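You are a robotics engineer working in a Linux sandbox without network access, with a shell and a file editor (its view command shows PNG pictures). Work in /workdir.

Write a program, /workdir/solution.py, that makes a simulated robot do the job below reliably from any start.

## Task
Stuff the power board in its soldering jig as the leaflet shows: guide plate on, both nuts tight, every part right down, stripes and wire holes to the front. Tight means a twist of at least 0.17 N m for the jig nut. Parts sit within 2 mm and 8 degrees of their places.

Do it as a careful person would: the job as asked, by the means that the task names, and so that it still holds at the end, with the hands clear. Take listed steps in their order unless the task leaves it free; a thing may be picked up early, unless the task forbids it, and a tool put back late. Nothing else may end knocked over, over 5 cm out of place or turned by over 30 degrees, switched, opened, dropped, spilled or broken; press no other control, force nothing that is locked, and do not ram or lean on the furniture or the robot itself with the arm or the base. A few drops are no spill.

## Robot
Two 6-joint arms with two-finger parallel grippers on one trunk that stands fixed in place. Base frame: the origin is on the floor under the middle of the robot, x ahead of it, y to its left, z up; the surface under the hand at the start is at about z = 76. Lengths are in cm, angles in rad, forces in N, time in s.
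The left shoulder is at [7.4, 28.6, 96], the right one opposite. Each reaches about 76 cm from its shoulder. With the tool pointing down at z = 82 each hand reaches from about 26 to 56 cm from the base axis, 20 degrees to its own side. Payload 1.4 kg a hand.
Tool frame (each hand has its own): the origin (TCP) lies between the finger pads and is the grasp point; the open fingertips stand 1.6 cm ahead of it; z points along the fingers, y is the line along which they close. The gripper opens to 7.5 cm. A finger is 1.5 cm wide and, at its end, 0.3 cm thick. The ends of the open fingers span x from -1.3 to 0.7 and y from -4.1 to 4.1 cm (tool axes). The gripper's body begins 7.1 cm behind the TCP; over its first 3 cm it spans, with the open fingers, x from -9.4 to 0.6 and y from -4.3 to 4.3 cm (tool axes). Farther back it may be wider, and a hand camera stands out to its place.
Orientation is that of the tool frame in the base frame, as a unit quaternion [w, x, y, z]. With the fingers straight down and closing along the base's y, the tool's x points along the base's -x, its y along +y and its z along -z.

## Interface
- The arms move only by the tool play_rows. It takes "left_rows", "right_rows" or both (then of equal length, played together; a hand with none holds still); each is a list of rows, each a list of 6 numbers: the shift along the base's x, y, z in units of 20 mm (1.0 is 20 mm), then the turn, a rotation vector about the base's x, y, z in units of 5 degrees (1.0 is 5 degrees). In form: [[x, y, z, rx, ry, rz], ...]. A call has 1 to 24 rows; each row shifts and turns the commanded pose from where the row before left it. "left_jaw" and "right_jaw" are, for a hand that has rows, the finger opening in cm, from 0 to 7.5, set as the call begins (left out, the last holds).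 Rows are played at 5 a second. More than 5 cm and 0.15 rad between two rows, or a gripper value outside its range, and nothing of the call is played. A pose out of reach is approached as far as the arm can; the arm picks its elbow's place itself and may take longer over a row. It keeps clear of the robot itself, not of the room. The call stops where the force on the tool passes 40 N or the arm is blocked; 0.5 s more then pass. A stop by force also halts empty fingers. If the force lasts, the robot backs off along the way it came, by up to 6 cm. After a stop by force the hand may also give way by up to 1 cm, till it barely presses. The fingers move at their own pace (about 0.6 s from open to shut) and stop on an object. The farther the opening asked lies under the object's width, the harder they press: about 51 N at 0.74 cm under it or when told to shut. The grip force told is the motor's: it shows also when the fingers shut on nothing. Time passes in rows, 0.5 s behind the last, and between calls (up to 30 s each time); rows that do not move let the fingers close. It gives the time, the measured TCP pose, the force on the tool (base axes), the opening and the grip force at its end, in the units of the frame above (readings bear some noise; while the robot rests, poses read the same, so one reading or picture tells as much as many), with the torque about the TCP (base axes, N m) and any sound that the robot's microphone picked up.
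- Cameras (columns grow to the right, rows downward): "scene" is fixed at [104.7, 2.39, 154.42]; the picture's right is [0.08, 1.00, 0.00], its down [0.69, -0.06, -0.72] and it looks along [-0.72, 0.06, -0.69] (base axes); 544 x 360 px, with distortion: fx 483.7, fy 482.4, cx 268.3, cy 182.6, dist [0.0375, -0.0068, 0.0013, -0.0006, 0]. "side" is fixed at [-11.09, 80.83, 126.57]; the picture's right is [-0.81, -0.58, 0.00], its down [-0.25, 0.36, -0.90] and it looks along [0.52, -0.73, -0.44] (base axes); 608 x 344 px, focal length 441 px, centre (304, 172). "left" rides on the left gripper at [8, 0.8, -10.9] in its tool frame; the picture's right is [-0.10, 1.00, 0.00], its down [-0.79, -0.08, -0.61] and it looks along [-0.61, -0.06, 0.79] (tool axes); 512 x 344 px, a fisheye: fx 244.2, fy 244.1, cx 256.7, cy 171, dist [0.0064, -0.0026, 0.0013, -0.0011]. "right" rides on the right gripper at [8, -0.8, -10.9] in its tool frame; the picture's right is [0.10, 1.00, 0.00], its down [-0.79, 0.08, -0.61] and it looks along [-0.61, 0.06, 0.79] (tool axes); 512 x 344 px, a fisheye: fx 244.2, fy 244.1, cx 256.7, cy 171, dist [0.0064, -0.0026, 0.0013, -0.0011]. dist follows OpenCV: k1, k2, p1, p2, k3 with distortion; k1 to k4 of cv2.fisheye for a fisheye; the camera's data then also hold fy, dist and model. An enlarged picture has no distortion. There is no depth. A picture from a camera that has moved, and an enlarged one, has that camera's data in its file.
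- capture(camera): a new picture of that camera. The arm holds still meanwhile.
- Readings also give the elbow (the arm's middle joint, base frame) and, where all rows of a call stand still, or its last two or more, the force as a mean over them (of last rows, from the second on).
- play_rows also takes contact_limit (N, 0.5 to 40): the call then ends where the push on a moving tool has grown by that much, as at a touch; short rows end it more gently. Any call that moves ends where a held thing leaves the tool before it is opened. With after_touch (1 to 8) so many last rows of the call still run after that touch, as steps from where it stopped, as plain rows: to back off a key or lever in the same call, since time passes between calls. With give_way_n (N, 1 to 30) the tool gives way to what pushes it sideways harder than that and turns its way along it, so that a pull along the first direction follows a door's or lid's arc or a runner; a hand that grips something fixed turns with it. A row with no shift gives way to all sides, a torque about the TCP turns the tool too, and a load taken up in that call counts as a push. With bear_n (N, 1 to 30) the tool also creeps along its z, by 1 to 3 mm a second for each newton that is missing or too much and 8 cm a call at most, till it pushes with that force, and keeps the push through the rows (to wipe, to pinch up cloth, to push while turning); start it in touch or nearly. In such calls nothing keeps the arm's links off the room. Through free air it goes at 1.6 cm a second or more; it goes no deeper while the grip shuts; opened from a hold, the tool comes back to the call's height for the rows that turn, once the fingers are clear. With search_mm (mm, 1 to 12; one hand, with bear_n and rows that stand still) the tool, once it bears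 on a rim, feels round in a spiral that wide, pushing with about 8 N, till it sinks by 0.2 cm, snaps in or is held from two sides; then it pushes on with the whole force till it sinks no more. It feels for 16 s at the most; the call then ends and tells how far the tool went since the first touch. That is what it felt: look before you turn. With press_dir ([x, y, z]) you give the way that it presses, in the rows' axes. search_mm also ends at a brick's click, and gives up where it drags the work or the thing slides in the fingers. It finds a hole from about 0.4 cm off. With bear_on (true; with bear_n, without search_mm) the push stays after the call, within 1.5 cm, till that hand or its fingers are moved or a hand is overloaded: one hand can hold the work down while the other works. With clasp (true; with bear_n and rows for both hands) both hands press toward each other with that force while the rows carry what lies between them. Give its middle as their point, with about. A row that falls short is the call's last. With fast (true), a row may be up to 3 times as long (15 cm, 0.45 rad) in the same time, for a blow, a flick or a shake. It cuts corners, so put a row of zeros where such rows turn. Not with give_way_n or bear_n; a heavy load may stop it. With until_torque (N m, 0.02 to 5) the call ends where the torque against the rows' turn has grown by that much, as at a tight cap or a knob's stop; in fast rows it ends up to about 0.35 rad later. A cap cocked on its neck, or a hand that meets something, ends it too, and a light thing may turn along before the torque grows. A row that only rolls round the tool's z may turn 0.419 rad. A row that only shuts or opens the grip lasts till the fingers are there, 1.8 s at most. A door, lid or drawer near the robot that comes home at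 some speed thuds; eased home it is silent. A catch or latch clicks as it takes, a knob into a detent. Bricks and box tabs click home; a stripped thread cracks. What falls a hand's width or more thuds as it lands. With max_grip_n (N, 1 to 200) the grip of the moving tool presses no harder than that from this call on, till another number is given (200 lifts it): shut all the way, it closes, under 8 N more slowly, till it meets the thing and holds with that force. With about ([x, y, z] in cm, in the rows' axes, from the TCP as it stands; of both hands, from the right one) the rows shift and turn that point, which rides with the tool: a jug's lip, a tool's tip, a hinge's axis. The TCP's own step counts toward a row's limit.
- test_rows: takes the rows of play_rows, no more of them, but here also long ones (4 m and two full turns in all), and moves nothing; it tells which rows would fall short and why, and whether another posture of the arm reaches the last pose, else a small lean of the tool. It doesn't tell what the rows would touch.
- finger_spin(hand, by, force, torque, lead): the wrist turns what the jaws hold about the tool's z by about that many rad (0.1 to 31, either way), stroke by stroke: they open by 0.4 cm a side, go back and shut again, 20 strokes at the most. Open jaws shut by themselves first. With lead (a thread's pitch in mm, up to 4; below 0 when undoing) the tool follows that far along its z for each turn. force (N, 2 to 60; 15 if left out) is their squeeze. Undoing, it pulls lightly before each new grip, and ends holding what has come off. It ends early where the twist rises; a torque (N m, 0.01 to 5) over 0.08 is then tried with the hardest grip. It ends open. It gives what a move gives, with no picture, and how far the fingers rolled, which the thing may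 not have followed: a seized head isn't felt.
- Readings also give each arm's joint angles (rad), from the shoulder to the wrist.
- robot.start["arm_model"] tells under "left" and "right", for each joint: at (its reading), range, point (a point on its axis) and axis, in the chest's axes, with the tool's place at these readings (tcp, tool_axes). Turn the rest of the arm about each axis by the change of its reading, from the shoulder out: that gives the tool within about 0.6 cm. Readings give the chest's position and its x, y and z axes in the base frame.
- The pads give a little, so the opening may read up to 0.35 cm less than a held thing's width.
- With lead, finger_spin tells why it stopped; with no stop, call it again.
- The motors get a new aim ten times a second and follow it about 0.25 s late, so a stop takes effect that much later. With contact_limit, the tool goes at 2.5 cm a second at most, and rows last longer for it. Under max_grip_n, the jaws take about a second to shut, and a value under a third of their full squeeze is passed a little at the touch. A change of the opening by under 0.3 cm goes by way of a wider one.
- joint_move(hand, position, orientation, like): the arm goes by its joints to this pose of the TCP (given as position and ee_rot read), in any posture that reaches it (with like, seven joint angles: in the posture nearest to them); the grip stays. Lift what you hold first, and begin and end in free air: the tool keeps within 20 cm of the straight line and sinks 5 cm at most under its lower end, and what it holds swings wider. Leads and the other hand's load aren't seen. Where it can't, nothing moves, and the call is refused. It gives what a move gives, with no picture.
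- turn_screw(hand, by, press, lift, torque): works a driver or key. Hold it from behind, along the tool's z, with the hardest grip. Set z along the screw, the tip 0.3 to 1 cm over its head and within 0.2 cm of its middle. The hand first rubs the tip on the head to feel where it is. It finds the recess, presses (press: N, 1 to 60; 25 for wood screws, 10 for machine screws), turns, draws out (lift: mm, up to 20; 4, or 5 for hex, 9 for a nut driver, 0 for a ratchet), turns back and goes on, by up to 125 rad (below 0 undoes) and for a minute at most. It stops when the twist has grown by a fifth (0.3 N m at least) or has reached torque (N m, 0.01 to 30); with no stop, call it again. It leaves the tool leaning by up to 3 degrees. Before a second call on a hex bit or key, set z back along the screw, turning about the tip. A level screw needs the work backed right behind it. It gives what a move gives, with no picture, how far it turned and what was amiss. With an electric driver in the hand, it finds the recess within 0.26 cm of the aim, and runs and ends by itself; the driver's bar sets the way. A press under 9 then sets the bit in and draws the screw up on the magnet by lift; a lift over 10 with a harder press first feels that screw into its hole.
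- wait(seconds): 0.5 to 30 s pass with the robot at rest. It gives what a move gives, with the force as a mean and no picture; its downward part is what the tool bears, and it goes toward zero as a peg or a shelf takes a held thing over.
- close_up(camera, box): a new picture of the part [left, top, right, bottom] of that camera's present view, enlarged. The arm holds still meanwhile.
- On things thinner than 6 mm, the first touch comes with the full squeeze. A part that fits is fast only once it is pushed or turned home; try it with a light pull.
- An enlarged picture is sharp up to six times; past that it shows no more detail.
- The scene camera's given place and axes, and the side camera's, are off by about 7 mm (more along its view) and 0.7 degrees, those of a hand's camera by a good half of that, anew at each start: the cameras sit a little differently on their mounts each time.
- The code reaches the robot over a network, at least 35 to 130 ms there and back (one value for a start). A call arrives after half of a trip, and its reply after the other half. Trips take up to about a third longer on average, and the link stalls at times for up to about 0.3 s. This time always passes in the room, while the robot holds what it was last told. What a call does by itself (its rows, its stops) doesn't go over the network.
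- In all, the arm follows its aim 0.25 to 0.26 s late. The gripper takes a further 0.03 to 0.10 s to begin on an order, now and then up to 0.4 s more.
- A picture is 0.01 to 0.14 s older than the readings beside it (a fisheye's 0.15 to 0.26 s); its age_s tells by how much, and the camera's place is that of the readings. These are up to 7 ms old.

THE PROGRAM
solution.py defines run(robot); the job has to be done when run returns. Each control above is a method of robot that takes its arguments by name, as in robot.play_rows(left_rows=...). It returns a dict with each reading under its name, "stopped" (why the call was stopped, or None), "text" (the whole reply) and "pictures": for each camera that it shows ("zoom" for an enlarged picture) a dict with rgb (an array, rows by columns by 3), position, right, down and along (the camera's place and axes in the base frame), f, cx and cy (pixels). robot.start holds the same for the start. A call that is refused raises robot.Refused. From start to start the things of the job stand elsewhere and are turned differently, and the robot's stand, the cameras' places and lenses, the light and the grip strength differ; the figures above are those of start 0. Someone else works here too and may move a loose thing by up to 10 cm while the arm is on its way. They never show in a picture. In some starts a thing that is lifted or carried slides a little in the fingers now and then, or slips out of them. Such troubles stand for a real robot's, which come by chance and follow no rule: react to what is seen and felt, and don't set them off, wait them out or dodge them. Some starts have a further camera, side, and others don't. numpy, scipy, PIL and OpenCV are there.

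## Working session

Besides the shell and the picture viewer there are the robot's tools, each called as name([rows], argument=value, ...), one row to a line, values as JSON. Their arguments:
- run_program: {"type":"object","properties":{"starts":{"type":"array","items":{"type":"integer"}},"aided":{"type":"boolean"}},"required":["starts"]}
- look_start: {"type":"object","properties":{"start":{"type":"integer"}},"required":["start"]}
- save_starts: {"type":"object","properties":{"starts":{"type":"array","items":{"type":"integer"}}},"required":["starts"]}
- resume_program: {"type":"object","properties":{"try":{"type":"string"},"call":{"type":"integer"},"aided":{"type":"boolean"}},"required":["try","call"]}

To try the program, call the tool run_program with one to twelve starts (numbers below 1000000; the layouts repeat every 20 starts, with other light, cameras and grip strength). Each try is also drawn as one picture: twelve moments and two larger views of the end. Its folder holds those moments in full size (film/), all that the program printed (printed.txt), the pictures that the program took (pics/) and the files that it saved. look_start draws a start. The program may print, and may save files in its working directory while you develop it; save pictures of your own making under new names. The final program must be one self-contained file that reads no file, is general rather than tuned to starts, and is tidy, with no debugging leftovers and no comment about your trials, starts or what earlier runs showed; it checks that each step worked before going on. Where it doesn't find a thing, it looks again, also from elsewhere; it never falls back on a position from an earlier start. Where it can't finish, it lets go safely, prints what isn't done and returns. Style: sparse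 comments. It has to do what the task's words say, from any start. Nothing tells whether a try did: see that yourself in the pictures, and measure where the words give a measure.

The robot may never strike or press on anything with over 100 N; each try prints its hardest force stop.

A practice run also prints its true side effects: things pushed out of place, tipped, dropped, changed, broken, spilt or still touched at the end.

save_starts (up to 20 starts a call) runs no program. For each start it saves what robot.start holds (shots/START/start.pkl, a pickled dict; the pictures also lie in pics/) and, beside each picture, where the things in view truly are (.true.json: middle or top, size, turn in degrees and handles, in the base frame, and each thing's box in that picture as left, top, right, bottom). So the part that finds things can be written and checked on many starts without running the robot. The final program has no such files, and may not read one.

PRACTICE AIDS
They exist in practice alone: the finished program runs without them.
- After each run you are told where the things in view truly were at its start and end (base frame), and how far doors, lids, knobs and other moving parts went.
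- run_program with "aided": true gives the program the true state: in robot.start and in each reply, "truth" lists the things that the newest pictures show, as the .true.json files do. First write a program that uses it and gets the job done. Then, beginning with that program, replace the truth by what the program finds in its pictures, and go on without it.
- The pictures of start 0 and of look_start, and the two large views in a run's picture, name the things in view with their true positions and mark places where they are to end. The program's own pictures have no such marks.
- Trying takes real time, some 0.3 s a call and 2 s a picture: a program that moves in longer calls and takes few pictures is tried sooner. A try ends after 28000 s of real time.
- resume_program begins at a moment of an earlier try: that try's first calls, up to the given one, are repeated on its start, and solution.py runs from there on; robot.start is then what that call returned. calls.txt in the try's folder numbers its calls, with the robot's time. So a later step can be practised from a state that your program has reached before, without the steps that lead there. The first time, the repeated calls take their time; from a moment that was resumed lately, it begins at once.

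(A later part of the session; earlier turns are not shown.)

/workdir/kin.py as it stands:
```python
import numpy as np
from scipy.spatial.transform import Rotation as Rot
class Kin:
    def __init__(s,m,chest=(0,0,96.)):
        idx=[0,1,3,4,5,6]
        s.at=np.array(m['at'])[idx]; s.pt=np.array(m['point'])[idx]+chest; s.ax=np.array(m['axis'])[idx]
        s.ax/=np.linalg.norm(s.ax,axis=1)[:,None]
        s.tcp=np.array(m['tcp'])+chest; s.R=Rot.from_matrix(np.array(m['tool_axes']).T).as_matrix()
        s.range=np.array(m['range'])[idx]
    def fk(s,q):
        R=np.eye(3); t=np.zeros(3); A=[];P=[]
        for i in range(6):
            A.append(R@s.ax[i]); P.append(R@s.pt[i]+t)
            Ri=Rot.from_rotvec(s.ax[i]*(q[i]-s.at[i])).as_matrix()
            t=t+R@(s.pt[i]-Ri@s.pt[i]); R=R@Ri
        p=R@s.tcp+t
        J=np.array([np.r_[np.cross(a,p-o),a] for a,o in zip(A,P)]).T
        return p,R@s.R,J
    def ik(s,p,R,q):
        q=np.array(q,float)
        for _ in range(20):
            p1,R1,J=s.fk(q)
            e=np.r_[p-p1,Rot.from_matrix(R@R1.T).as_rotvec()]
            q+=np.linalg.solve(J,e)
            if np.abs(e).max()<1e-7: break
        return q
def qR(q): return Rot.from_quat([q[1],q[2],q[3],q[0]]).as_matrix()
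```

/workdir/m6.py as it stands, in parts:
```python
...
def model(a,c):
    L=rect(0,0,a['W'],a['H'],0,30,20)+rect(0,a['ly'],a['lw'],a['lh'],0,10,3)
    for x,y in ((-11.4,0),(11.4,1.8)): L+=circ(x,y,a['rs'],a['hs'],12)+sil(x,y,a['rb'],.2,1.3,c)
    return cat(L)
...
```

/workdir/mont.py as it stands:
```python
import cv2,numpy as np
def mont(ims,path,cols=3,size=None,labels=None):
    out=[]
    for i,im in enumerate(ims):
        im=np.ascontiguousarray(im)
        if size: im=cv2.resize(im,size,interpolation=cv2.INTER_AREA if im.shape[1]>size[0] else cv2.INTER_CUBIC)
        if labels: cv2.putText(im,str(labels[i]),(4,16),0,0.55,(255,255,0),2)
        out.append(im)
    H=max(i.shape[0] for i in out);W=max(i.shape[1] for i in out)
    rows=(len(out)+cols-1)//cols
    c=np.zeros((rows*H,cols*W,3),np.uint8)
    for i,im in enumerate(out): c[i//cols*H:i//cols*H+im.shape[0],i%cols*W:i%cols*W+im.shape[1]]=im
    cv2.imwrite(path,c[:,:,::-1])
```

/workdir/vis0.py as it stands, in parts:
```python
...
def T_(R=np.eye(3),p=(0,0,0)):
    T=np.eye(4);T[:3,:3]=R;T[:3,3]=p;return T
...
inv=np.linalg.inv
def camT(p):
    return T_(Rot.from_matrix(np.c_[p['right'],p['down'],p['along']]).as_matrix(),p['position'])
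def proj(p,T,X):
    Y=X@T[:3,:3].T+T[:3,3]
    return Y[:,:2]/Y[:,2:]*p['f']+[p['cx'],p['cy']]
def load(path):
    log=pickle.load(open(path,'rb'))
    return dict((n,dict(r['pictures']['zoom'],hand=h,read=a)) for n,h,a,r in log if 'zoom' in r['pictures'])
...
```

View /workdir/v/a.png

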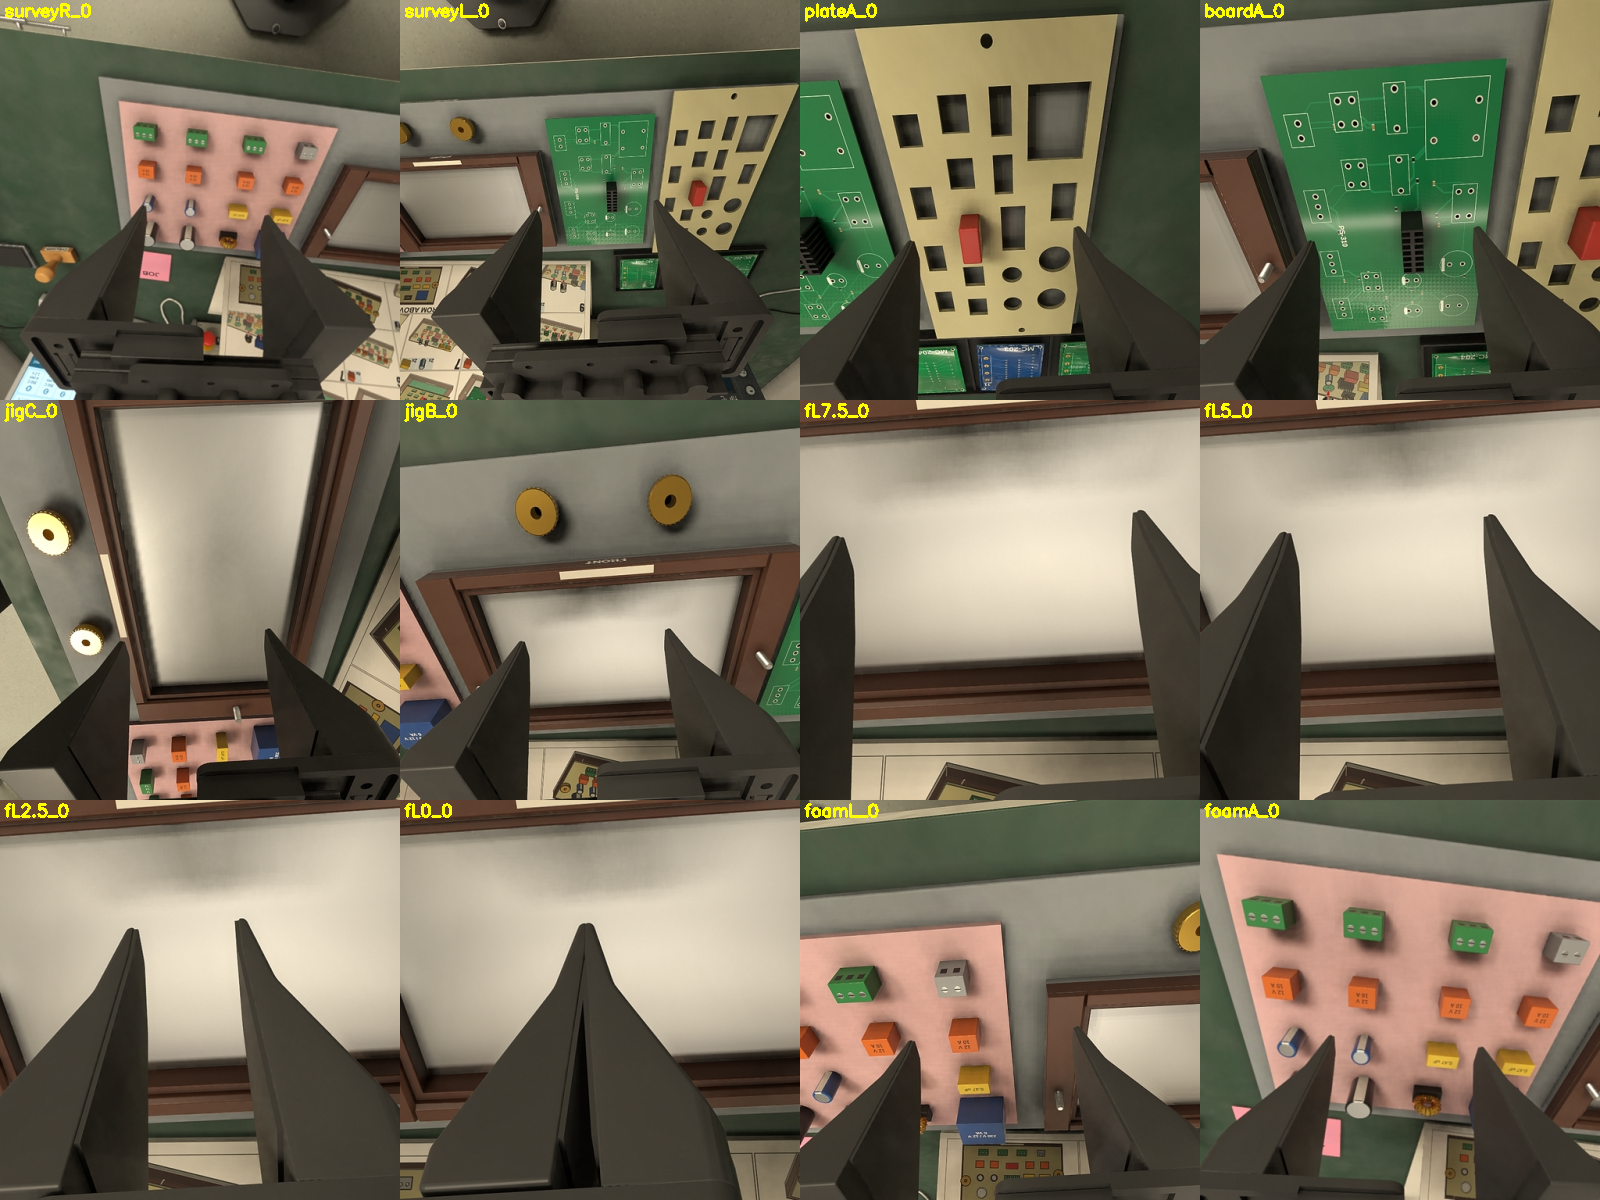

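View /workdir/v/b.png

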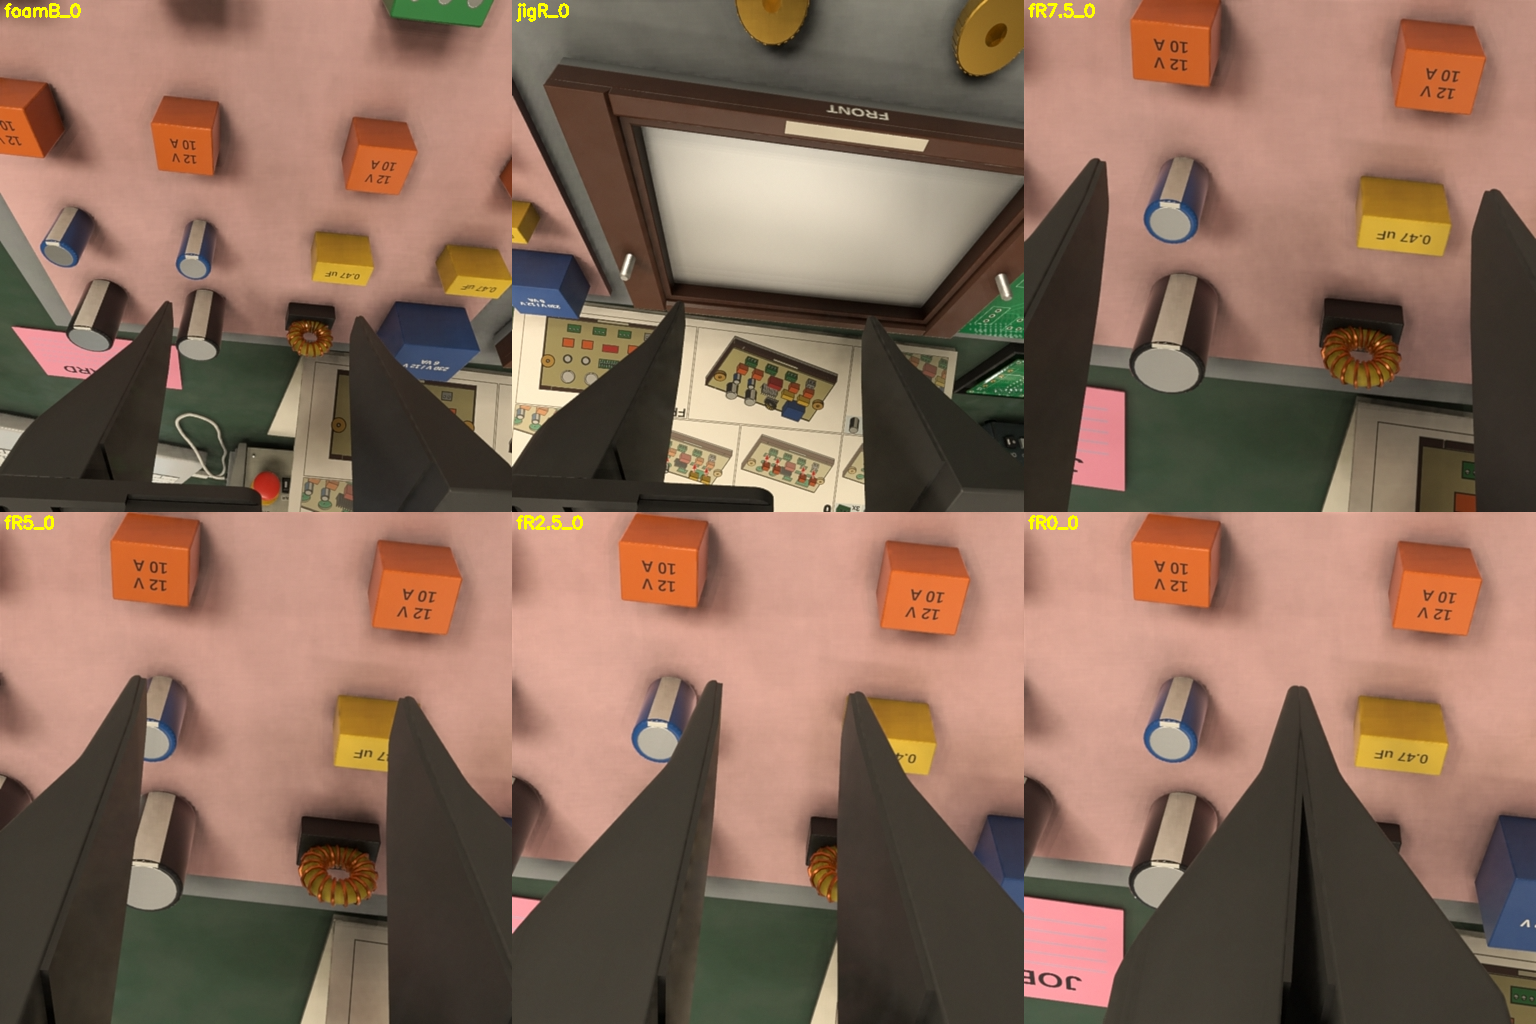

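```bash
cd /workdir; cat > a2.py <<'E'
from vis0 import *
from kin import qR
L={s:load(f'runs/009_start{s}/log.pkl') for s in range(1,9)}
ims=[];lab=[]
for n in ('fL7.5_0','fL5_0','fL2.5_0','fL0_0'):
    p=L[1][n]; 
    a=p['read']; Tt=T_(qR(a['left_ee_rot']),a['left_position'])
    print(n,a['left_grip_width'],(inv(Tt)@camT(p)).round(3)[:3].ravel())
p=L[1]['fL7.5_0']; a=p['read']; Tt=T_(qR(a['left_ee_rot']),a['left_position']); TC=inv(camT(p))@Tt
def side(p,y,z0=-8,z1=2.5,x0=-8,x1=2,s=60):
    zs,xs=np.meshgrid(np.arange(z0,z1,1/s),np.arange(x0,x1,1/s),indexing='ij')
    u=proj(p,TC,np.c_[xs.ravel(),xs.ravel()*0+y,zs.ravel()]).astype(np.float32).reshape(*xs.shape,2)
    im=cv2.remap(np.clip((p['rgb']/255.)**0.5*255,0,255).astype(np.uint8),u[...,0],u[...,1],cv2.INTER_CUBIC)
    for k in range(int(z0),int(z1)+1): cv2.line(im,(0,int((k-z0)*s)),(im.shape[1],int((k-z0)*s)),(255,255,0) if k else (255,0,0),1)
    for k in range(int(x0),int(x1)+1): cv2.line(im,(int((k-x0)*s),0),(int((k-x0)*s),im.shape[0]),(255,255,0) if k else (255,0,0),1)
    return im
mont([side(L[1]['jigB_0'],-3.75),side(L[1]['jigB_0'],3.75)],'v/a.png',2)
ims=[]
for s in (1,2,3,4):
  for n in ('fL7.5_0','fL0_0'):
    p=L[s][n]; 
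    if n=='fL0_0': ims.append(cv2.resize(p['rgb'][130:230,190:290],None,fx=4,fy=4,interpolation=cv2.INTER_CUBIC))
    else:
        ims.append(cv2.resize(p['rgb'][140:240,0:100],None,fx=4,fy=4,interpolation=cv2.INTER_CUBIC))
        ims.append(cv2.resize(p['rgb'][110:210,390:490],None,fx=4,fy=4,interpolation=cv2.INTER_CUBIC))
mont(ims,'v/b.png',3)
E
python a2.py
```

```text
fL7.5_0 7.52 [ -0.099  -0.788  -0.608   7.927   0.995  -0.078  -0.061   0.752   0.001  -0.611   0.791 -11.137]
fL5_0 5.02 [ -0.098  -0.788  -0.608   7.927   0.995  -0.077  -0.06    0.752   0.     -0.611   0.792 -11.127]
fL2.5_0 2.51 [ -0.1    -0.787  -0.608   7.933   0.995  -0.079  -0.061   0.794   0.     -0.612   0.791 -11.093]
fL0_0 0.0 [ -0.099  -0.787  -0.608   7.921   0.995  -0.078  -0.061   0.77    0.     -0.611   0.791 -11.114]
```

View /workdir/v/a.png

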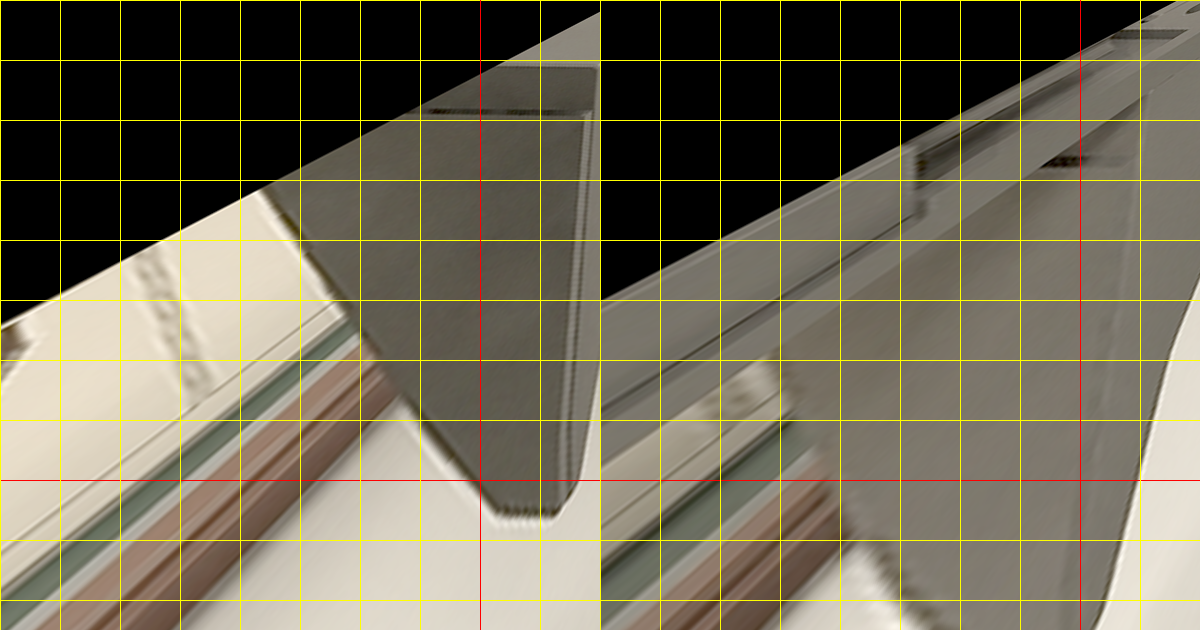

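View /workdir/v/b.png

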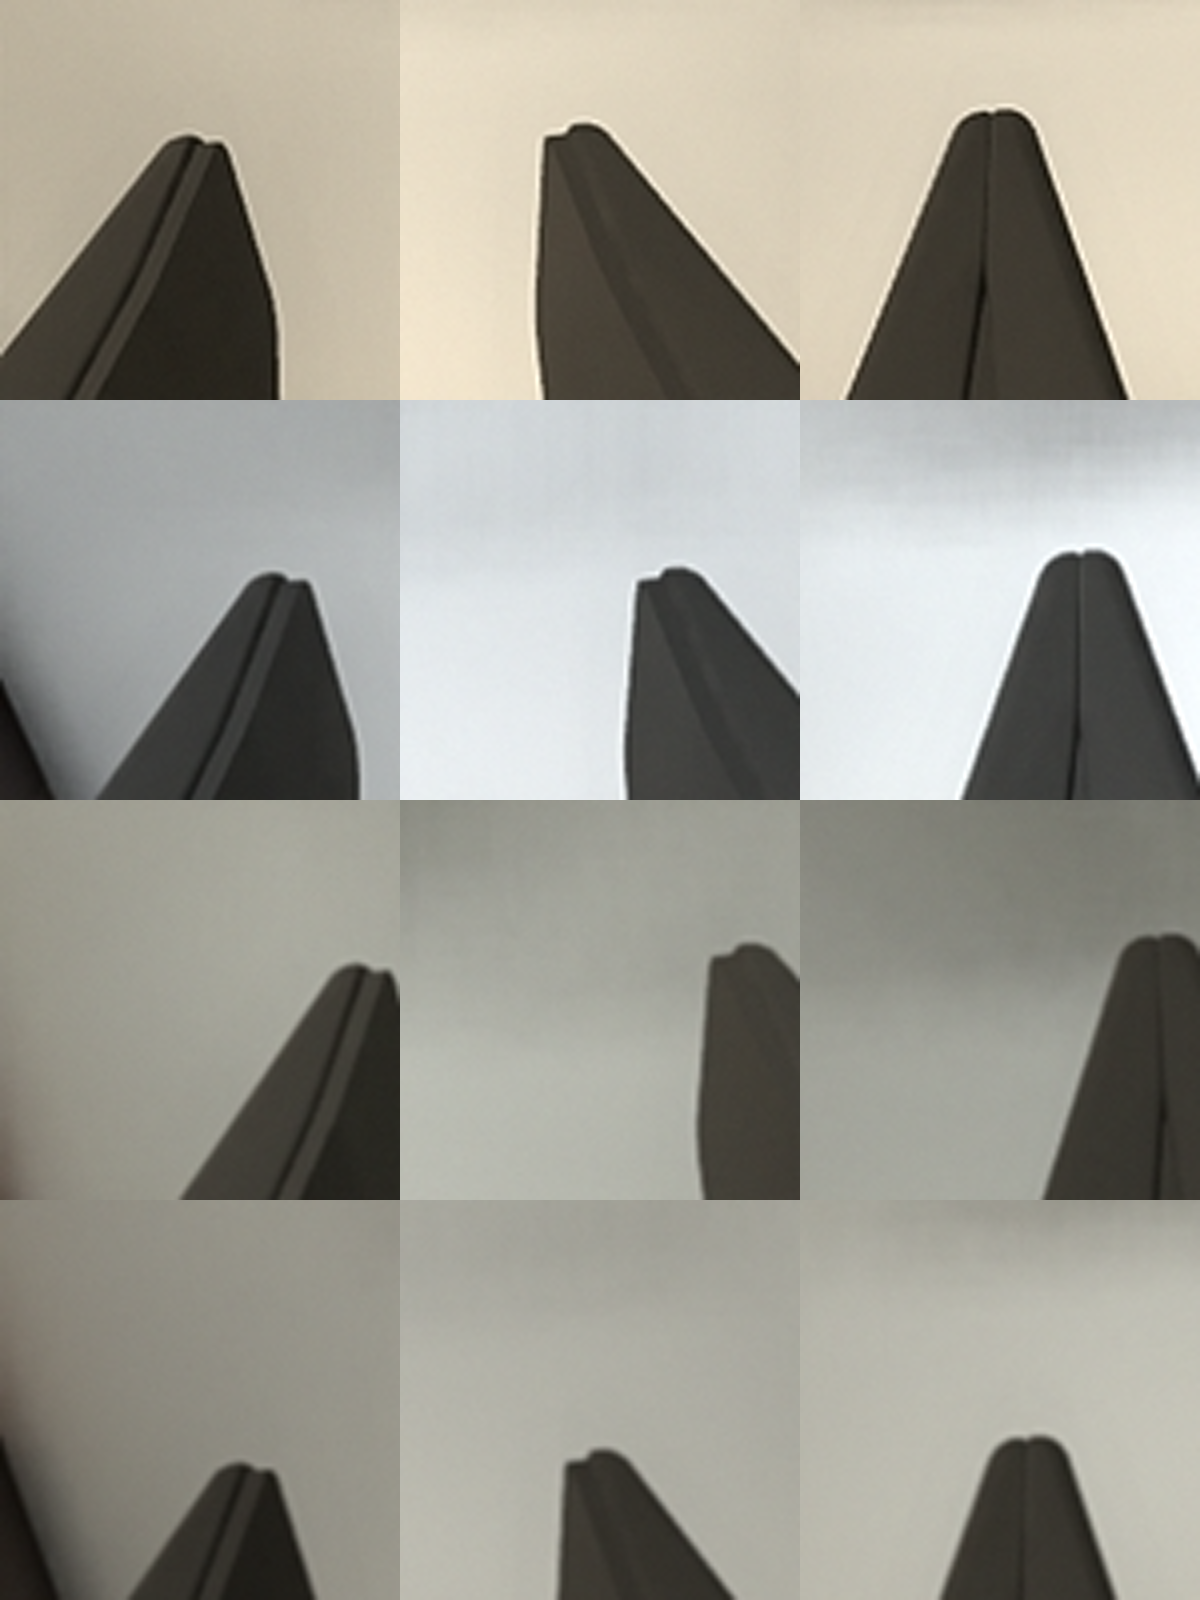

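```bash
cd /workdir; mkdir -p src; cat > src/a_geom.py <<'E'
import numpy as np
import cv2
from numpy.linalg import inv, norm
from scipy.spatial.transform import Rotation

DOWN = np.diag([-1.0, 1.0, -1.0])


def rot(vector):
    return Rotation.from_rotvec(vector).as_matrix()


def rotvec(R):
    return Rotation.from_matrix(R).as_rotvec()


def rx(degrees):
    return rot([np.radians(degrees), 0, 0])


def ry(degrees):
    return rot([0, np.radians(degrees), 0])


def rz(degrees):
    return rot([0, 0, np.radians(degrees)])


def pose(p=(0, 0, 0), R=np.eye(3)):
    T = np.eye(4)
    T[:3, :3], T[:3, 3] = R, p
    return T


def nudge(v):
    return pose(v[:3], rot(v[3:]))


def gap(A, B):
    """Shift and turn that take pose A to pose B, in A's axes."""
    D = inv(A) @ B
    return np.r_[D[:3, 3], rotvec(D[:3, :3])]


def apply(T, X):
    return np.asarray(X, float) @ T[:3, :3].T + T[:3, 3]


def yaw_of(T):
    return np.degrees(np.arctan2(T[1, 0] - T[0, 1], T[0, 0] + T[1, 1]))


def tilt_of(T):
    return np.degrees(np.arccos(np.clip(T[2, 2], -1, 1)))


def wrap(degrees, period=360):
    return (degrees + period / 2) % period - period / 2


# Edge models are arrays of rows: point, tangent.

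def line(a, b, n):
    a, b = np.array(a, float), np.array(b, float)
    t = (np.arange(n)[:, None] + 1) / (n + 1)
    return np.c_[a + (b - a) * t, np.tile((b - a) / norm(b - a), (n, 1))]


def corners(x, y, w, h, z):
    return np.array([(x + i * w / 2, y + j * h / 2, z) for i, j in ((-1, -1), (1, -1), (1, 1), (-1, 1))])


def outline(x, y, w, h, z, step=0.3):
    c = corners(x, y, w, h, z)
    return np.vstack([line(c[i - 1], c[i], max(2, int(norm(c[i] - c[i - 1]) / step))) for i in range(4)])


def ring(x, y, r, z, n=24):
    a = np.arange(n) * 2 * np.pi / n
    return np.c_[x + r * np.cos(a), y + r * np.sin(a), z + 0 * a, -np.sin(a), np.cos(a), 0 * a]


def moved(T, edges):
    return np.c_[apply(T, edges[:, :3]), edges[:, 3:] @ T[:3, :3].T]
E
cat > a3.py <<'E'
from vis0 import *
from kin import qR
import sys
L={s:load(f'runs/009_start{s}/log.pkl') for s in range(1,9)}
# silhouette polylines by threshold contour, for the left hand over the jig floor
def feats(p,w):
    g=cv2.GaussianBlur(p['rgb'].astype(np.float32).mean(2),(0,0),0.5)
    return g
p=L[2]['fL7.5_0']; q=L[2]['fL2.5_0']
ims=[]
for n in ('fL7.5_0','fL5_0','fL2.5_0','fL0_0'):
    im=np.clip((L[2][n]['rgb']/255.)**0.6*255,0,255).astype(np.uint8)
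    im=cv2.resize(im,None,fx=1.5,fy=1.5,interpolation=cv2.INTER_CUBIC)
    for k in range(0,512,50):
        cv2.line(im,(int(k*1.5),0),(int(k*1.5),768),(255,255,0),1);cv2.line(im,(0,int(k*1.5)),(768,int(k*1.5)),(255,255,0),1)
    ims.append(im)
mont(ims,'v/a.png',2)
for s in L:
    p=L[s]['fL7.5_0'];print(s,p['f'],p['cx'],p['cy'],[L[s][n]['read']['left_grip_width'] for n in ('fL7.5_0','fL5_0','fL2.5_0','fL0_0')],[L[s][n]['read']['right_grip_width'] for n in ('fR7.5_0','fR5_0','fR2.5_0','fR0_0')],p['position'],p['right'])
print(L[1]['fL7.5_0']['read']['text']); print({k:v for k,v in L[1]['fL7.5_0']['read'].items() if k not in('text','pictures')})
E
python a3.py
```

```text
1 725.2 258.1 259.3 [7.52, 5.02, 2.51, 0.0] [7.5, 4.99, 2.49, 0.02] [34.1  10.31 97.38] [0.119 0.993 0.011]
2 725.2 258.1 259.3 [7.48, 4.98, 2.49, 0.0] [7.47, 5.0, 2.5, 0.01] [33.94 10.18 97.31] [0.12  0.993 0.012]
3 725.2 258.1 259.3 [7.49, 5.01, 2.5, 0.0] [7.5, 5.02, 2.52, 0.0] [33.94  9.98 97.39] [0.116 0.993 0.003]
4 725.2 258.1 259.3 [7.5, 4.97, 2.51, 0.01] [7.48, 5.0, 2.52, 0.0] [33.96 10.18 97.35] [0.113 0.994 0.015]
5 725.2 258.1 259.3 [7.48, 4.98, 2.52, 0.02] [7.52, 5.01, 2.48, 0.0] [34.01 10.35 97.41] [0.12  0.993 0.014]
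6 725.2 258.1 259.3 [7.49, 4.98, 2.51, 0.0] [7.53, 4.98, 2.52, 0.01] [34.07 10.03 97.46] [0.116 0.993 0.004]
7 725.2 258.1 259.3 [7.5, 5.0, 2.51, 0.02] [7.47, 4.98, 2.49, 0.0] [33.96 10.18 97.42] [0.113 0.994 0.007]
8 725.2 258.1 259.3 [7.49, 5.01, 2.49, 0.0] [7.47, 5.0, 2.5, 0.0] [34.02 10.14 97.41] [0.119 0.993 0.011]
clock: 20.6
left_position: [41.72, 9.56, 86.03]
left_ee_rot: [-0.013, 0.01, 1.0, 0.007]
left_ft_force: [8.7, -4.9, 0.1]
left_mean force: [8.62, -5.0, -0.11]
left_wrist_torque: [0.04, 0.06, -0.02]
left_grip_width: 7.52
left_finger_force: 0.1
left_joint angles: [0.473, 0.801, 0.0, 1.187, 1.183, 1.571, 0.454]
left_elbow: [24.28, 20.49, 114.42]
right_position: [37.91, -20.08, 96.17]
right_ee_rot: [0.004, -0.004, 1.0, 0.006]
right_ft_force: [-5.0, -1.0, -2.9]
right_mean force: [-5.64, -2.11, -2.24]
right_wrist_torque: [0.11, -0.05, 0.07]
right_grip_width: 7.5
right_finger_force: 0.1
right_joint angles: [0.264, 0.394, 0.0, 1.421, 1.314, 1.562, 0.255]
right_elbow: [17.57, -26.66, 120.47]
left joints allow a turn about the tool's z of: [2.618, -1.571]
chest position: [-0.01, 0.0, 96.0]
chest axes: [[1.0, 0.0, 0.0], [0.0, 1.0, 0.0], [0.0, 0.0, 1.0]]
{'stopped': None, 'clock': 20.6, 'left_position': [41.72, 9.56, 86.03], 'left_ee_rot': [-0.013, 0.01, 1.0, 0.007], 'left_ft_force': [8.7, -4.9, 0.1], 'left_mean force': [8.62, -5.0, -0.11], 'left_wrist_torque': [0.04, 0.06, -0.02], 'left_grip_width': 7.52, 'left_finger_force': 0.1, 'left_joint angles': [0.473, 0.801, 0.0, 1.187, 1.183, 1.571, 0.454], 'left_elbow': [24.28, 20.49, 114.42], 'right_position': [37.91, -20.08, 96.17], 'right_ee_rot': [0.004, -0.004, 1.0, 0.006], 'right_ft_force': [-5.0, -1.0, -2.9], 'right_mean force': [-5.64, -2.11, -2.24], 'right_wrist_torque': [0.11, -0.05, 0.07], 'right_grip_width': 7.5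, 'right_finger_force': 0.1, 'right_joint angles': [0.264, 0.394, 0.0, 1.421, 1.314, 1.562, 0.255], 'right_elbow': [17.57, -26.66, 120.47], "left joints allow a turn about the tool's z of": [2.618, -1.571], 'chest position': [-0.01, 0.0, 96.0], 'chest axes': [[1.0, 0.0, 0.0], [0.0, 1.0, 0.0], [0.0, 0.0, 1.0]], 'truth': [{'name': 'bare power board', 'centre': [45.2, 30.5, 79.0], 'size': [20.0, 13.0, 2.8], 'yaw': 0.0, 'tilt': 0, 'foot_top_z': [77.6, 80.4]}, {'name': 'guide plate', 'centre': [45.2, 45.5, 78.9], 'size': [24.4, 13.4, 2.6], 'yaw': 0.0, 'tilt': 0, 'foot_top_z': [77.6, 80.2]}, {'name': 'transformer', 'centre': [52.4, -8.4, 78.8], 'size': [4.2, 3.5, 3.6], 'yaw': -90.0, 'tilt': 0, 'foot_top_z': [77.0, 80.6]}, {'name': 'ring choke', 'centre': [52.4, -15.2, 78.9], 'size': [2.8, 1.6, 3.8], 'yaw': -90.0, 'tilt': 0, 'foot_top_z': [77.0, 80.8]}, {'name': 'large capacitor', 'centre': [52.4, -21.6, 79.0], 'size': [2.5, 2.5, 4.0], 'yaw': -90.0, 'tilt': 0, 'foot_top_z': [77.0, 81.0]}, {'name': 'large capacitor', 'centre': [52.4, -27.6, 79.0], 'size': [2.5, 2.5, 4.0], 'yaw': -90.0, 'tilt': 0, 'foot_top_z': [77.0, 81.0]}, {'name': 'small capacitor', 'centre': [47.2, -21.6, 78.5], 'size': [1.6, 1.6, 3.0], 'yaw': -90.0, 'tilt': 0, 'foot_top_z': [77.0, 80.0]}, {'name': 'small capacitor', 'centre': [47.2, -27.6, 78.5], 'size': [1.6, 1.6, 3.0], 'yaw': -90.0, 'tilt': 0, 'foot_top_z': [77.0, 80.0]}, {'name': 'film capacitor', 'centre': [47.0, -8.4, 78.3], 'size': [2.6, 1.2, 2.7], 'yaw': -90.0, 'tilt': 0, 'foot_top_z': [77.0, 79.7]}, {'name': 'film capacitor', 'centre': [47.0, -14.8, 78.3], 'size': [2.6, 1.2, 2.7], 'yaw': -90.0, 'tilt': 0, 'foot_top_z': [77.0, 79.7]}, {'name': 'relay', 'centre': [42.2, -8.4, 78.3], 'size': [2.0, 1.6, 2.6], 'yaw': -90.0, 'tilt': 0, 'foot_top_z': [77.0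, 79.6]}, {'name': 'relay', 'centre': [42.2, -14.8, 78.3], 'size': [2.0, 1.6, 2.6], 'yaw': -90.0, 'tilt': 0, 'foot_top_z': [77.0, 79.6]}, {'name': 'relay', 'centre': [42.2, -21.6, 78.3], 'size': [2.0, 1.6, 2.6], 'yaw': -90.0, 'tilt': 0, 'foot_top_z': [77.0, 79.6]}, {'name': 'relay', 'centre': [42.2, -27.6, 78.3], 'size': [2.0, 1.6, 2.6], 'yaw': -90.0, 'tilt': 0, 'foot_top_z': [77.0, 79.6]}, {'name': 'three-way terminal', 'centre': [37.6, -14.8, 78.3], 'size': [2.4, 1.4, 2.6], 'yaw': -90.0, 'tilt': 0, 'foot_top_z': [77.0, 79.6]}, {'name': 'three-way terminal', 'centre': [37.6, -21.6, 78.3], 'size': [2.4, 1.4, 2.6], 'yaw': -90.0, 'tilt': 0, 'foot_top_z': [77.0, 79.6]}]}
```

View /workdir/v/a.png

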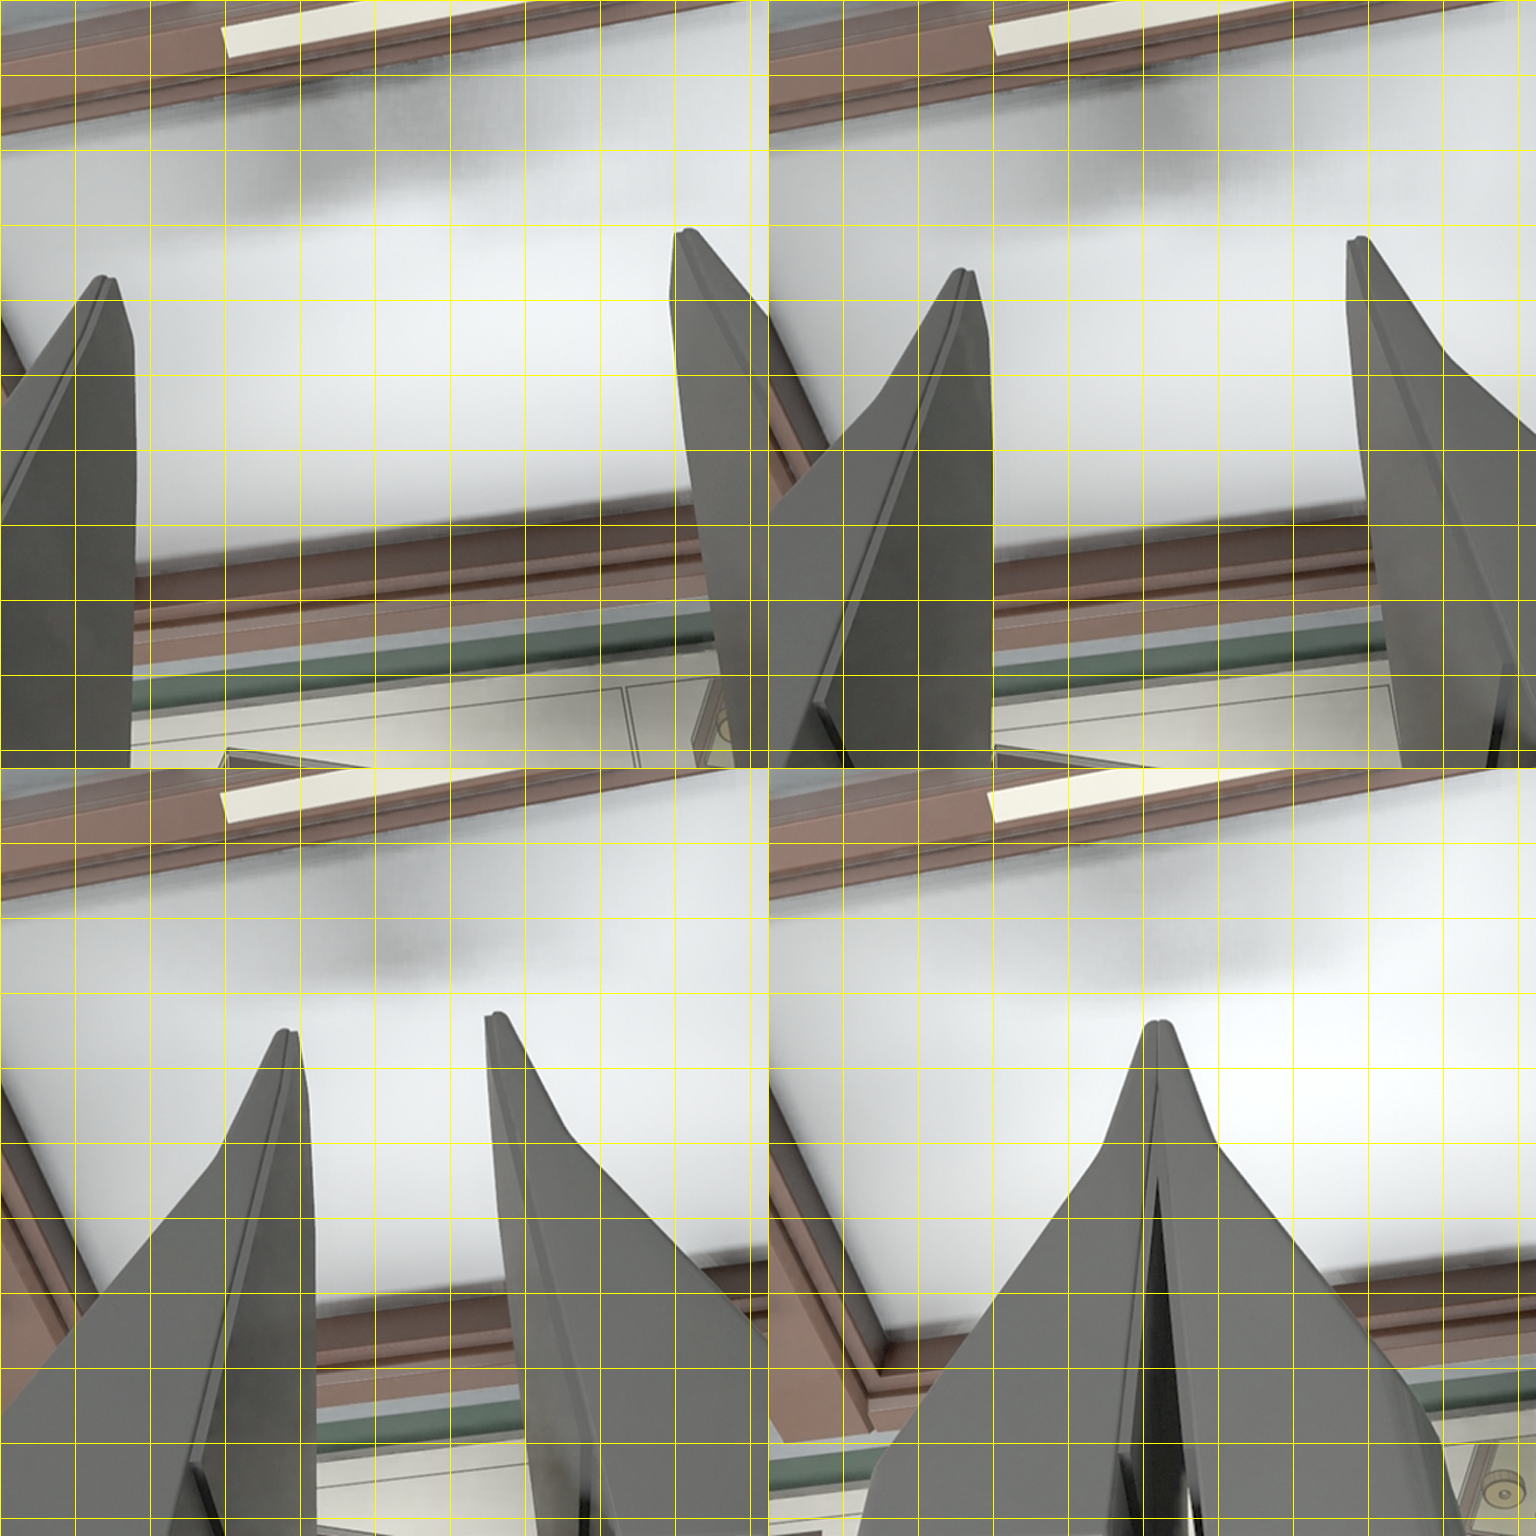

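```bash
cd /workdir; cat > src/b_view.py <<'E'


class View:
    """An undistorted picture from a hand's camera. Poses given to it map a thing's axes to the camera's."""

    def __init__(self, picture):
        self.rgb = picture["rgb"]
        self.f = picture["f"]
        self.centre = np.array([picture["cx"], picture["cy"]])
        self.size = np.array(self.rgb.shape[1::-1])
        self.smooth = cv2.GaussianBlur(self.rgb.astype(np.float32), (0, 0), 0.7)
        self.hidden = np.zeros(self.rgb.shape[:2], np.uint8)

    def project(self, T, X):
        Y = apply(T, X)
        return Y[..., :2] / np.maximum(Y[..., 2:], 0.5) * self.f + self.centre

    def on_plane(self, T, pixels, z):
        back = inv(T)
        pixels = np.asarray(pixels, float)
        rays = np.concatenate([(pixels - self.centre) / self.f, np.ones(pixels.shape[:-1] + (1,))], -1) @ back[:3, :3].T
        return back[:3, 3] + rays * (z - back[2, 3]) / rays[..., 2:]

    def hide(self, T, X, margin=3):
        hull = cv2.convexHull(np.clip(self.project(T, X), -5000, 5000).astype(np.int32))
        cv2.fillConvexPoly(self.hidden, hull, 1)
        cv2.polylines(self.hidden, [hull], True, 1, 2 * margin)

    def shows(self, u, margin=3):
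        inside = ((u > margin) & (u < self.size - 1 - margin)).all(-1)
        i = np.clip(np.rint(u), 0, self.size - 1).astype(int)
        return inside & (self.hidden[i[..., 1], i[..., 0]] == 0)

    def sample(self, u, image=None):
        u = np.asarray(u, np.float32)
        flat = u.reshape(-1, 2)
        flat = np.resize(flat, (len(flat) // 1024 + 1, 1024, 2))
        image = self.smooth if image is None else image
        out = cv2.remap(image, flat, None, cv2.INTER_LINEAR, borderMode=cv2.BORDER_REPLICATE)
        return out.reshape((-1,) + image.shape[2:])[:u.size // 2].reshape(u.shape[:-1] + image.shape[2:])

    def normals(self, T, edges):
        u = self.project(T, edges[:, :3])
        t = self.project(T, edges[:, :3] + 0.01 * edges[:, 3:]) - u
        t /= norm(t, axis=1, keepdims=True) + 1e-9
        return u, np.c_[-t[:, 1], t[:, 0]]

    def find_edges(self, T, edges, reach, sign=0, image=None, least=2.0):
        """For each model point, the strongest step in the picture along its normal."""
        u, n = self.normals(T, edges)
        s = np.arange(-reach - 1, reach + 1.01, 0.5)
        t = np.c_[n[:, 1], -n[:, 0]]
        spots = u[:, None, None] + n[:, None, None] * s[:, None, None] + t[:, None, None] * np.array([-1.5, 0, 1.5])[:, None]
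        profile = self.sample(spots, image).reshape(len(u), len(s), 3, -1).mean(2)
        step = profile[:, 2:] - profile[:, :-2]
        power = norm(step, axis=2) * (step.sum(2) * np.reshape(sign, (-1, 1)) >= 0)
        s = s[1:-1]
        k = np.arange(len(u))
        i = np.argmax((power * np.exp(-0.5 * (s / reach) ** 2))[:, 1:-1], axis=1) + 1
        for _ in range(2):
            i = np.clip(i + (power[k, i + 1] > power[k, i]) - (power[k, i - 1] > power[k, i]), 1, len(s) - 2)
        a, b, c = power[k, i - 1], power[k, i], power[k, i + 1]
        d = s[i] + 0.5 * np.clip(0.5 * (a - c) / np.minimum(a - 2 * b + c, -1e-6), -1, 1)
        seen = self.shows(u)
        found = u + n * d[:, None]
        return found, n, seen, seen & (b > least) & self.shows(found)

    def fit(self, T, model, spread, reaches=(6, 3, 1.5), sign=0, image=None, least=2.0, prior=None):
        """Moves T till the model's edges lie on the picture's. Returns it with the share of points that agree."""
        prior = T if prior is None else prior
        weight = 1 / np.maximum(np.asarray(spread, float), 1e-6)
        for reach in reaches:
            edges = model(inv(T)[:3, 3]) if callable(model) else model
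            found, n, seen, good = self.find_edges(T, edges, reach, sign, image, least)
            X, found, n = edges[good, :3], found[good], n[good]
            for _ in range(4):
                Y = apply(T, X)
                miss = ((Y[:, :2] / Y[:, 2:] * self.f + self.centre - found) * n).sum(1)
                g = np.c_[n, -(n * Y[:, :2]).sum(1) / Y[:, 2]] * self.f / Y[:, 2:] @ T[:3, :3]
                J = np.c_[g, np.cross(X, g)]
                w = 1 / (1 + (miss / max(0.5, reach / 3)) ** 2) / max(0.7, reach / 3) ** 2
                H = J.T @ (J * w[:, None]) + np.diag(weight ** 2)
                T = T @ nudge(-np.linalg.solve(H, J.T @ (w * miss) + weight ** 2 * gap(prior, T)))
        self.doubt = np.sqrt(np.diag(inv(H)))
        self.points = int((np.abs(miss) < 1).sum())
        return T, self.points / max(seen.sum(), 12)
E
cat > dev.py <<'E'
import glob,pickle,sys,time
from mont import mont
for f in sorted(glob.glob('/workdir/src/*.py')):
    exec(compile(open(f).read(),f,'exec'))
np.set_printoptions(linewidth=200,suppress=True,precision=3)
from scipy.optimize import least_squares
def camT(p): return pose(p['position'],Rotation.from_matrix(np.c_[p['right'],p['down'],p['along']]).as_matrix())
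def qR(q): return Rotation.from_quat([q[1],q[2],q[3],q[0]]).as_matrix()
def load(path):
    log=pickle.load(open(path,'rb'))
    return dict((n,dict(r['pictures']['zoom'],hand=h,read=a)) for n,h,a,r in log if 'zoom' in r['pictures'])
def draw(v,T,X,scale=1,col=(255,0,255),im=None,r=1):
    if im is None: im=cv2.resize(v.rgb,None,fx=scale,fy=scale,interpolation=cv2.INTER_CUBIC)
    for u in (v.project(T,np.asarray(X)[:,:3])+0.5)*scale-0.5:
        if np.abs(u).max()<5000: cv2.circle(im,(int(u[0]*16),int(u[1]*16)),int(16*r),col,-1,cv2.LINE_AA,4)
    return im
E
cat > a4.py <<'E'
exec(open('dev.py').read())
L={s:load(f'runs/009_start{s}/log.pkl') for s in range(1,9)}
def eye(p):
    h=p['hand'];a=p['read'];return inv(pose(a[h+'_position'],qR(a[h+'_ee_rot'])))@camT(p)
E={}
for s in L:
    for h in ('left','right'):
        es=[eye(p) for p in L[s].values() if p['hand']==h]
        E[s,h]=es[0]@nudge(np.mean([gap(es[0],e) for e in es],0))
        print(s,h,E[s,h][:3,3],E[s,h][:3,2],E[s,h][:3,0])
v=View(L[2]['fL5_0'])
obs={'B0':[(7.5,-1,116,278),(7.5,1,675,233),(5,-1,206,271),(5,1,579,240),(2.5,-1,298,263),(2.5,1,485,248)],
'B1':[(7.5,-1,134,340),(7.5,1,669,298),(5,-1,222,338),(5,1,578,308),(2.5,-1,309,330),(2.5,1,488,316)],
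'A0':[(7.5,-1,94,280),(7.5,1,697,233),(5,-1,185,274),(5,1,600,240),(2.5,-1,276,265),(2.5,1,506,248),(0,-1,377,257),(0,1,404,256)],
'A1':[(5,-1,110,400),(5,1,680,355),(2.5,-1,217,388),(2.5,1,569,364),(0,-1,335,378),(0,1,449,375)],
'C':[(5,-1,819-768,703),(5,1,1507-768,665),(2.5,-1,193,1464-768),(2.5,1,586,1440-768),(0,-1,1121-768,1455-768)]}
def res(x):
    T=nudge(np.r_[x[:3],0,0,0])@inv(E[2,'left']); out=[x[:3]*0.3]
    for i,(k,o) in enumerate(obs.items()):
        P=x[3+3*i:6+3*i]
        for w,s,a,b in o: out.append(v.project(T,[P[0],s*(P[1]+w/2),P[2]])-np.array([a,b])/1.5)
    return np.concatenate(out)
s=least_squares(res,np.zeros(18));print(s.x.reshape(-1,3),np.abs(s.fun).max())
E
python a4.py
```

```text
1 left [  7.936   0.773 -11.11 ] [-0.609 -0.06   0.791] [-0.098  0.995 -0.   ]
1 right [  8.055  -0.756 -10.958] [-0.609  0.058  0.791] [0.096 0.995 0.001]
2 left [  8.092   0.791 -11.134] [-0.609 -0.059  0.791] [-0.098  0.995 -0.001]
2 right [  7.955  -0.808 -10.953] [-0.61  0.06  0.79] [ 0.096  0.995 -0.001]
3 left [  8.004   0.71  -11.131] [-0.61 -0.06  0.79] [-0.097  0.995  0.001]
3 right [  7.961  -0.732 -10.897] [-0.61   0.058  0.79 ] [0.096 0.995 0.001]
4 left [  8.077   0.794 -11.153] [-0.61  -0.059  0.791] [-0.098  0.995 -0.001]
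4 right [  7.907  -0.819 -10.879] [-0.61  0.06  0.79] [ 0.097  0.995 -0.001]
5 left [  8.074   0.8   -11.072] [-0.61 -0.06  0.79] [-0.098  0.995 -0.   ]
5 right [  7.974  -0.809 -10.946] [-0.61   0.059  0.79 ] [0.098 0.995 0.001]
6 left [  7.986   0.712 -11.14 ] [-0.609 -0.06   0.791] [-0.098  0.995  0.001]
6 right [  7.998  -0.722 -10.946] [-0.61   0.059  0.791] [0.096 0.995 0.001]
7 left [  8.029   0.84  -11.122] [-0.609 -0.058  0.791] [-0.097  0.995 -0.001]
7 right [  8.033  -0.829 -10.958] [-0.608  0.06   0.792] [ 0.097  0.995 -0.   ]
8 left [  7.956   0.732 -11.103] [-0.611 -0.059  0.789] [-0.097  0.995 -0.   ]
8 right [  8.041  -0.759 -10.959] [-0.611  0.059  0.79 ] [0.098 0.995 0.001]
[[ 0.119 -0.009 -0.007]
 [ 0.603  0.012  1.498]
 [-0.455  0.004  1.473]
 [ 0.787  0.216  1.162]
 [ 0.875  0.664 -1.555]
 [ 0.873  0.312 -5.655]] 4.911055912410319
```

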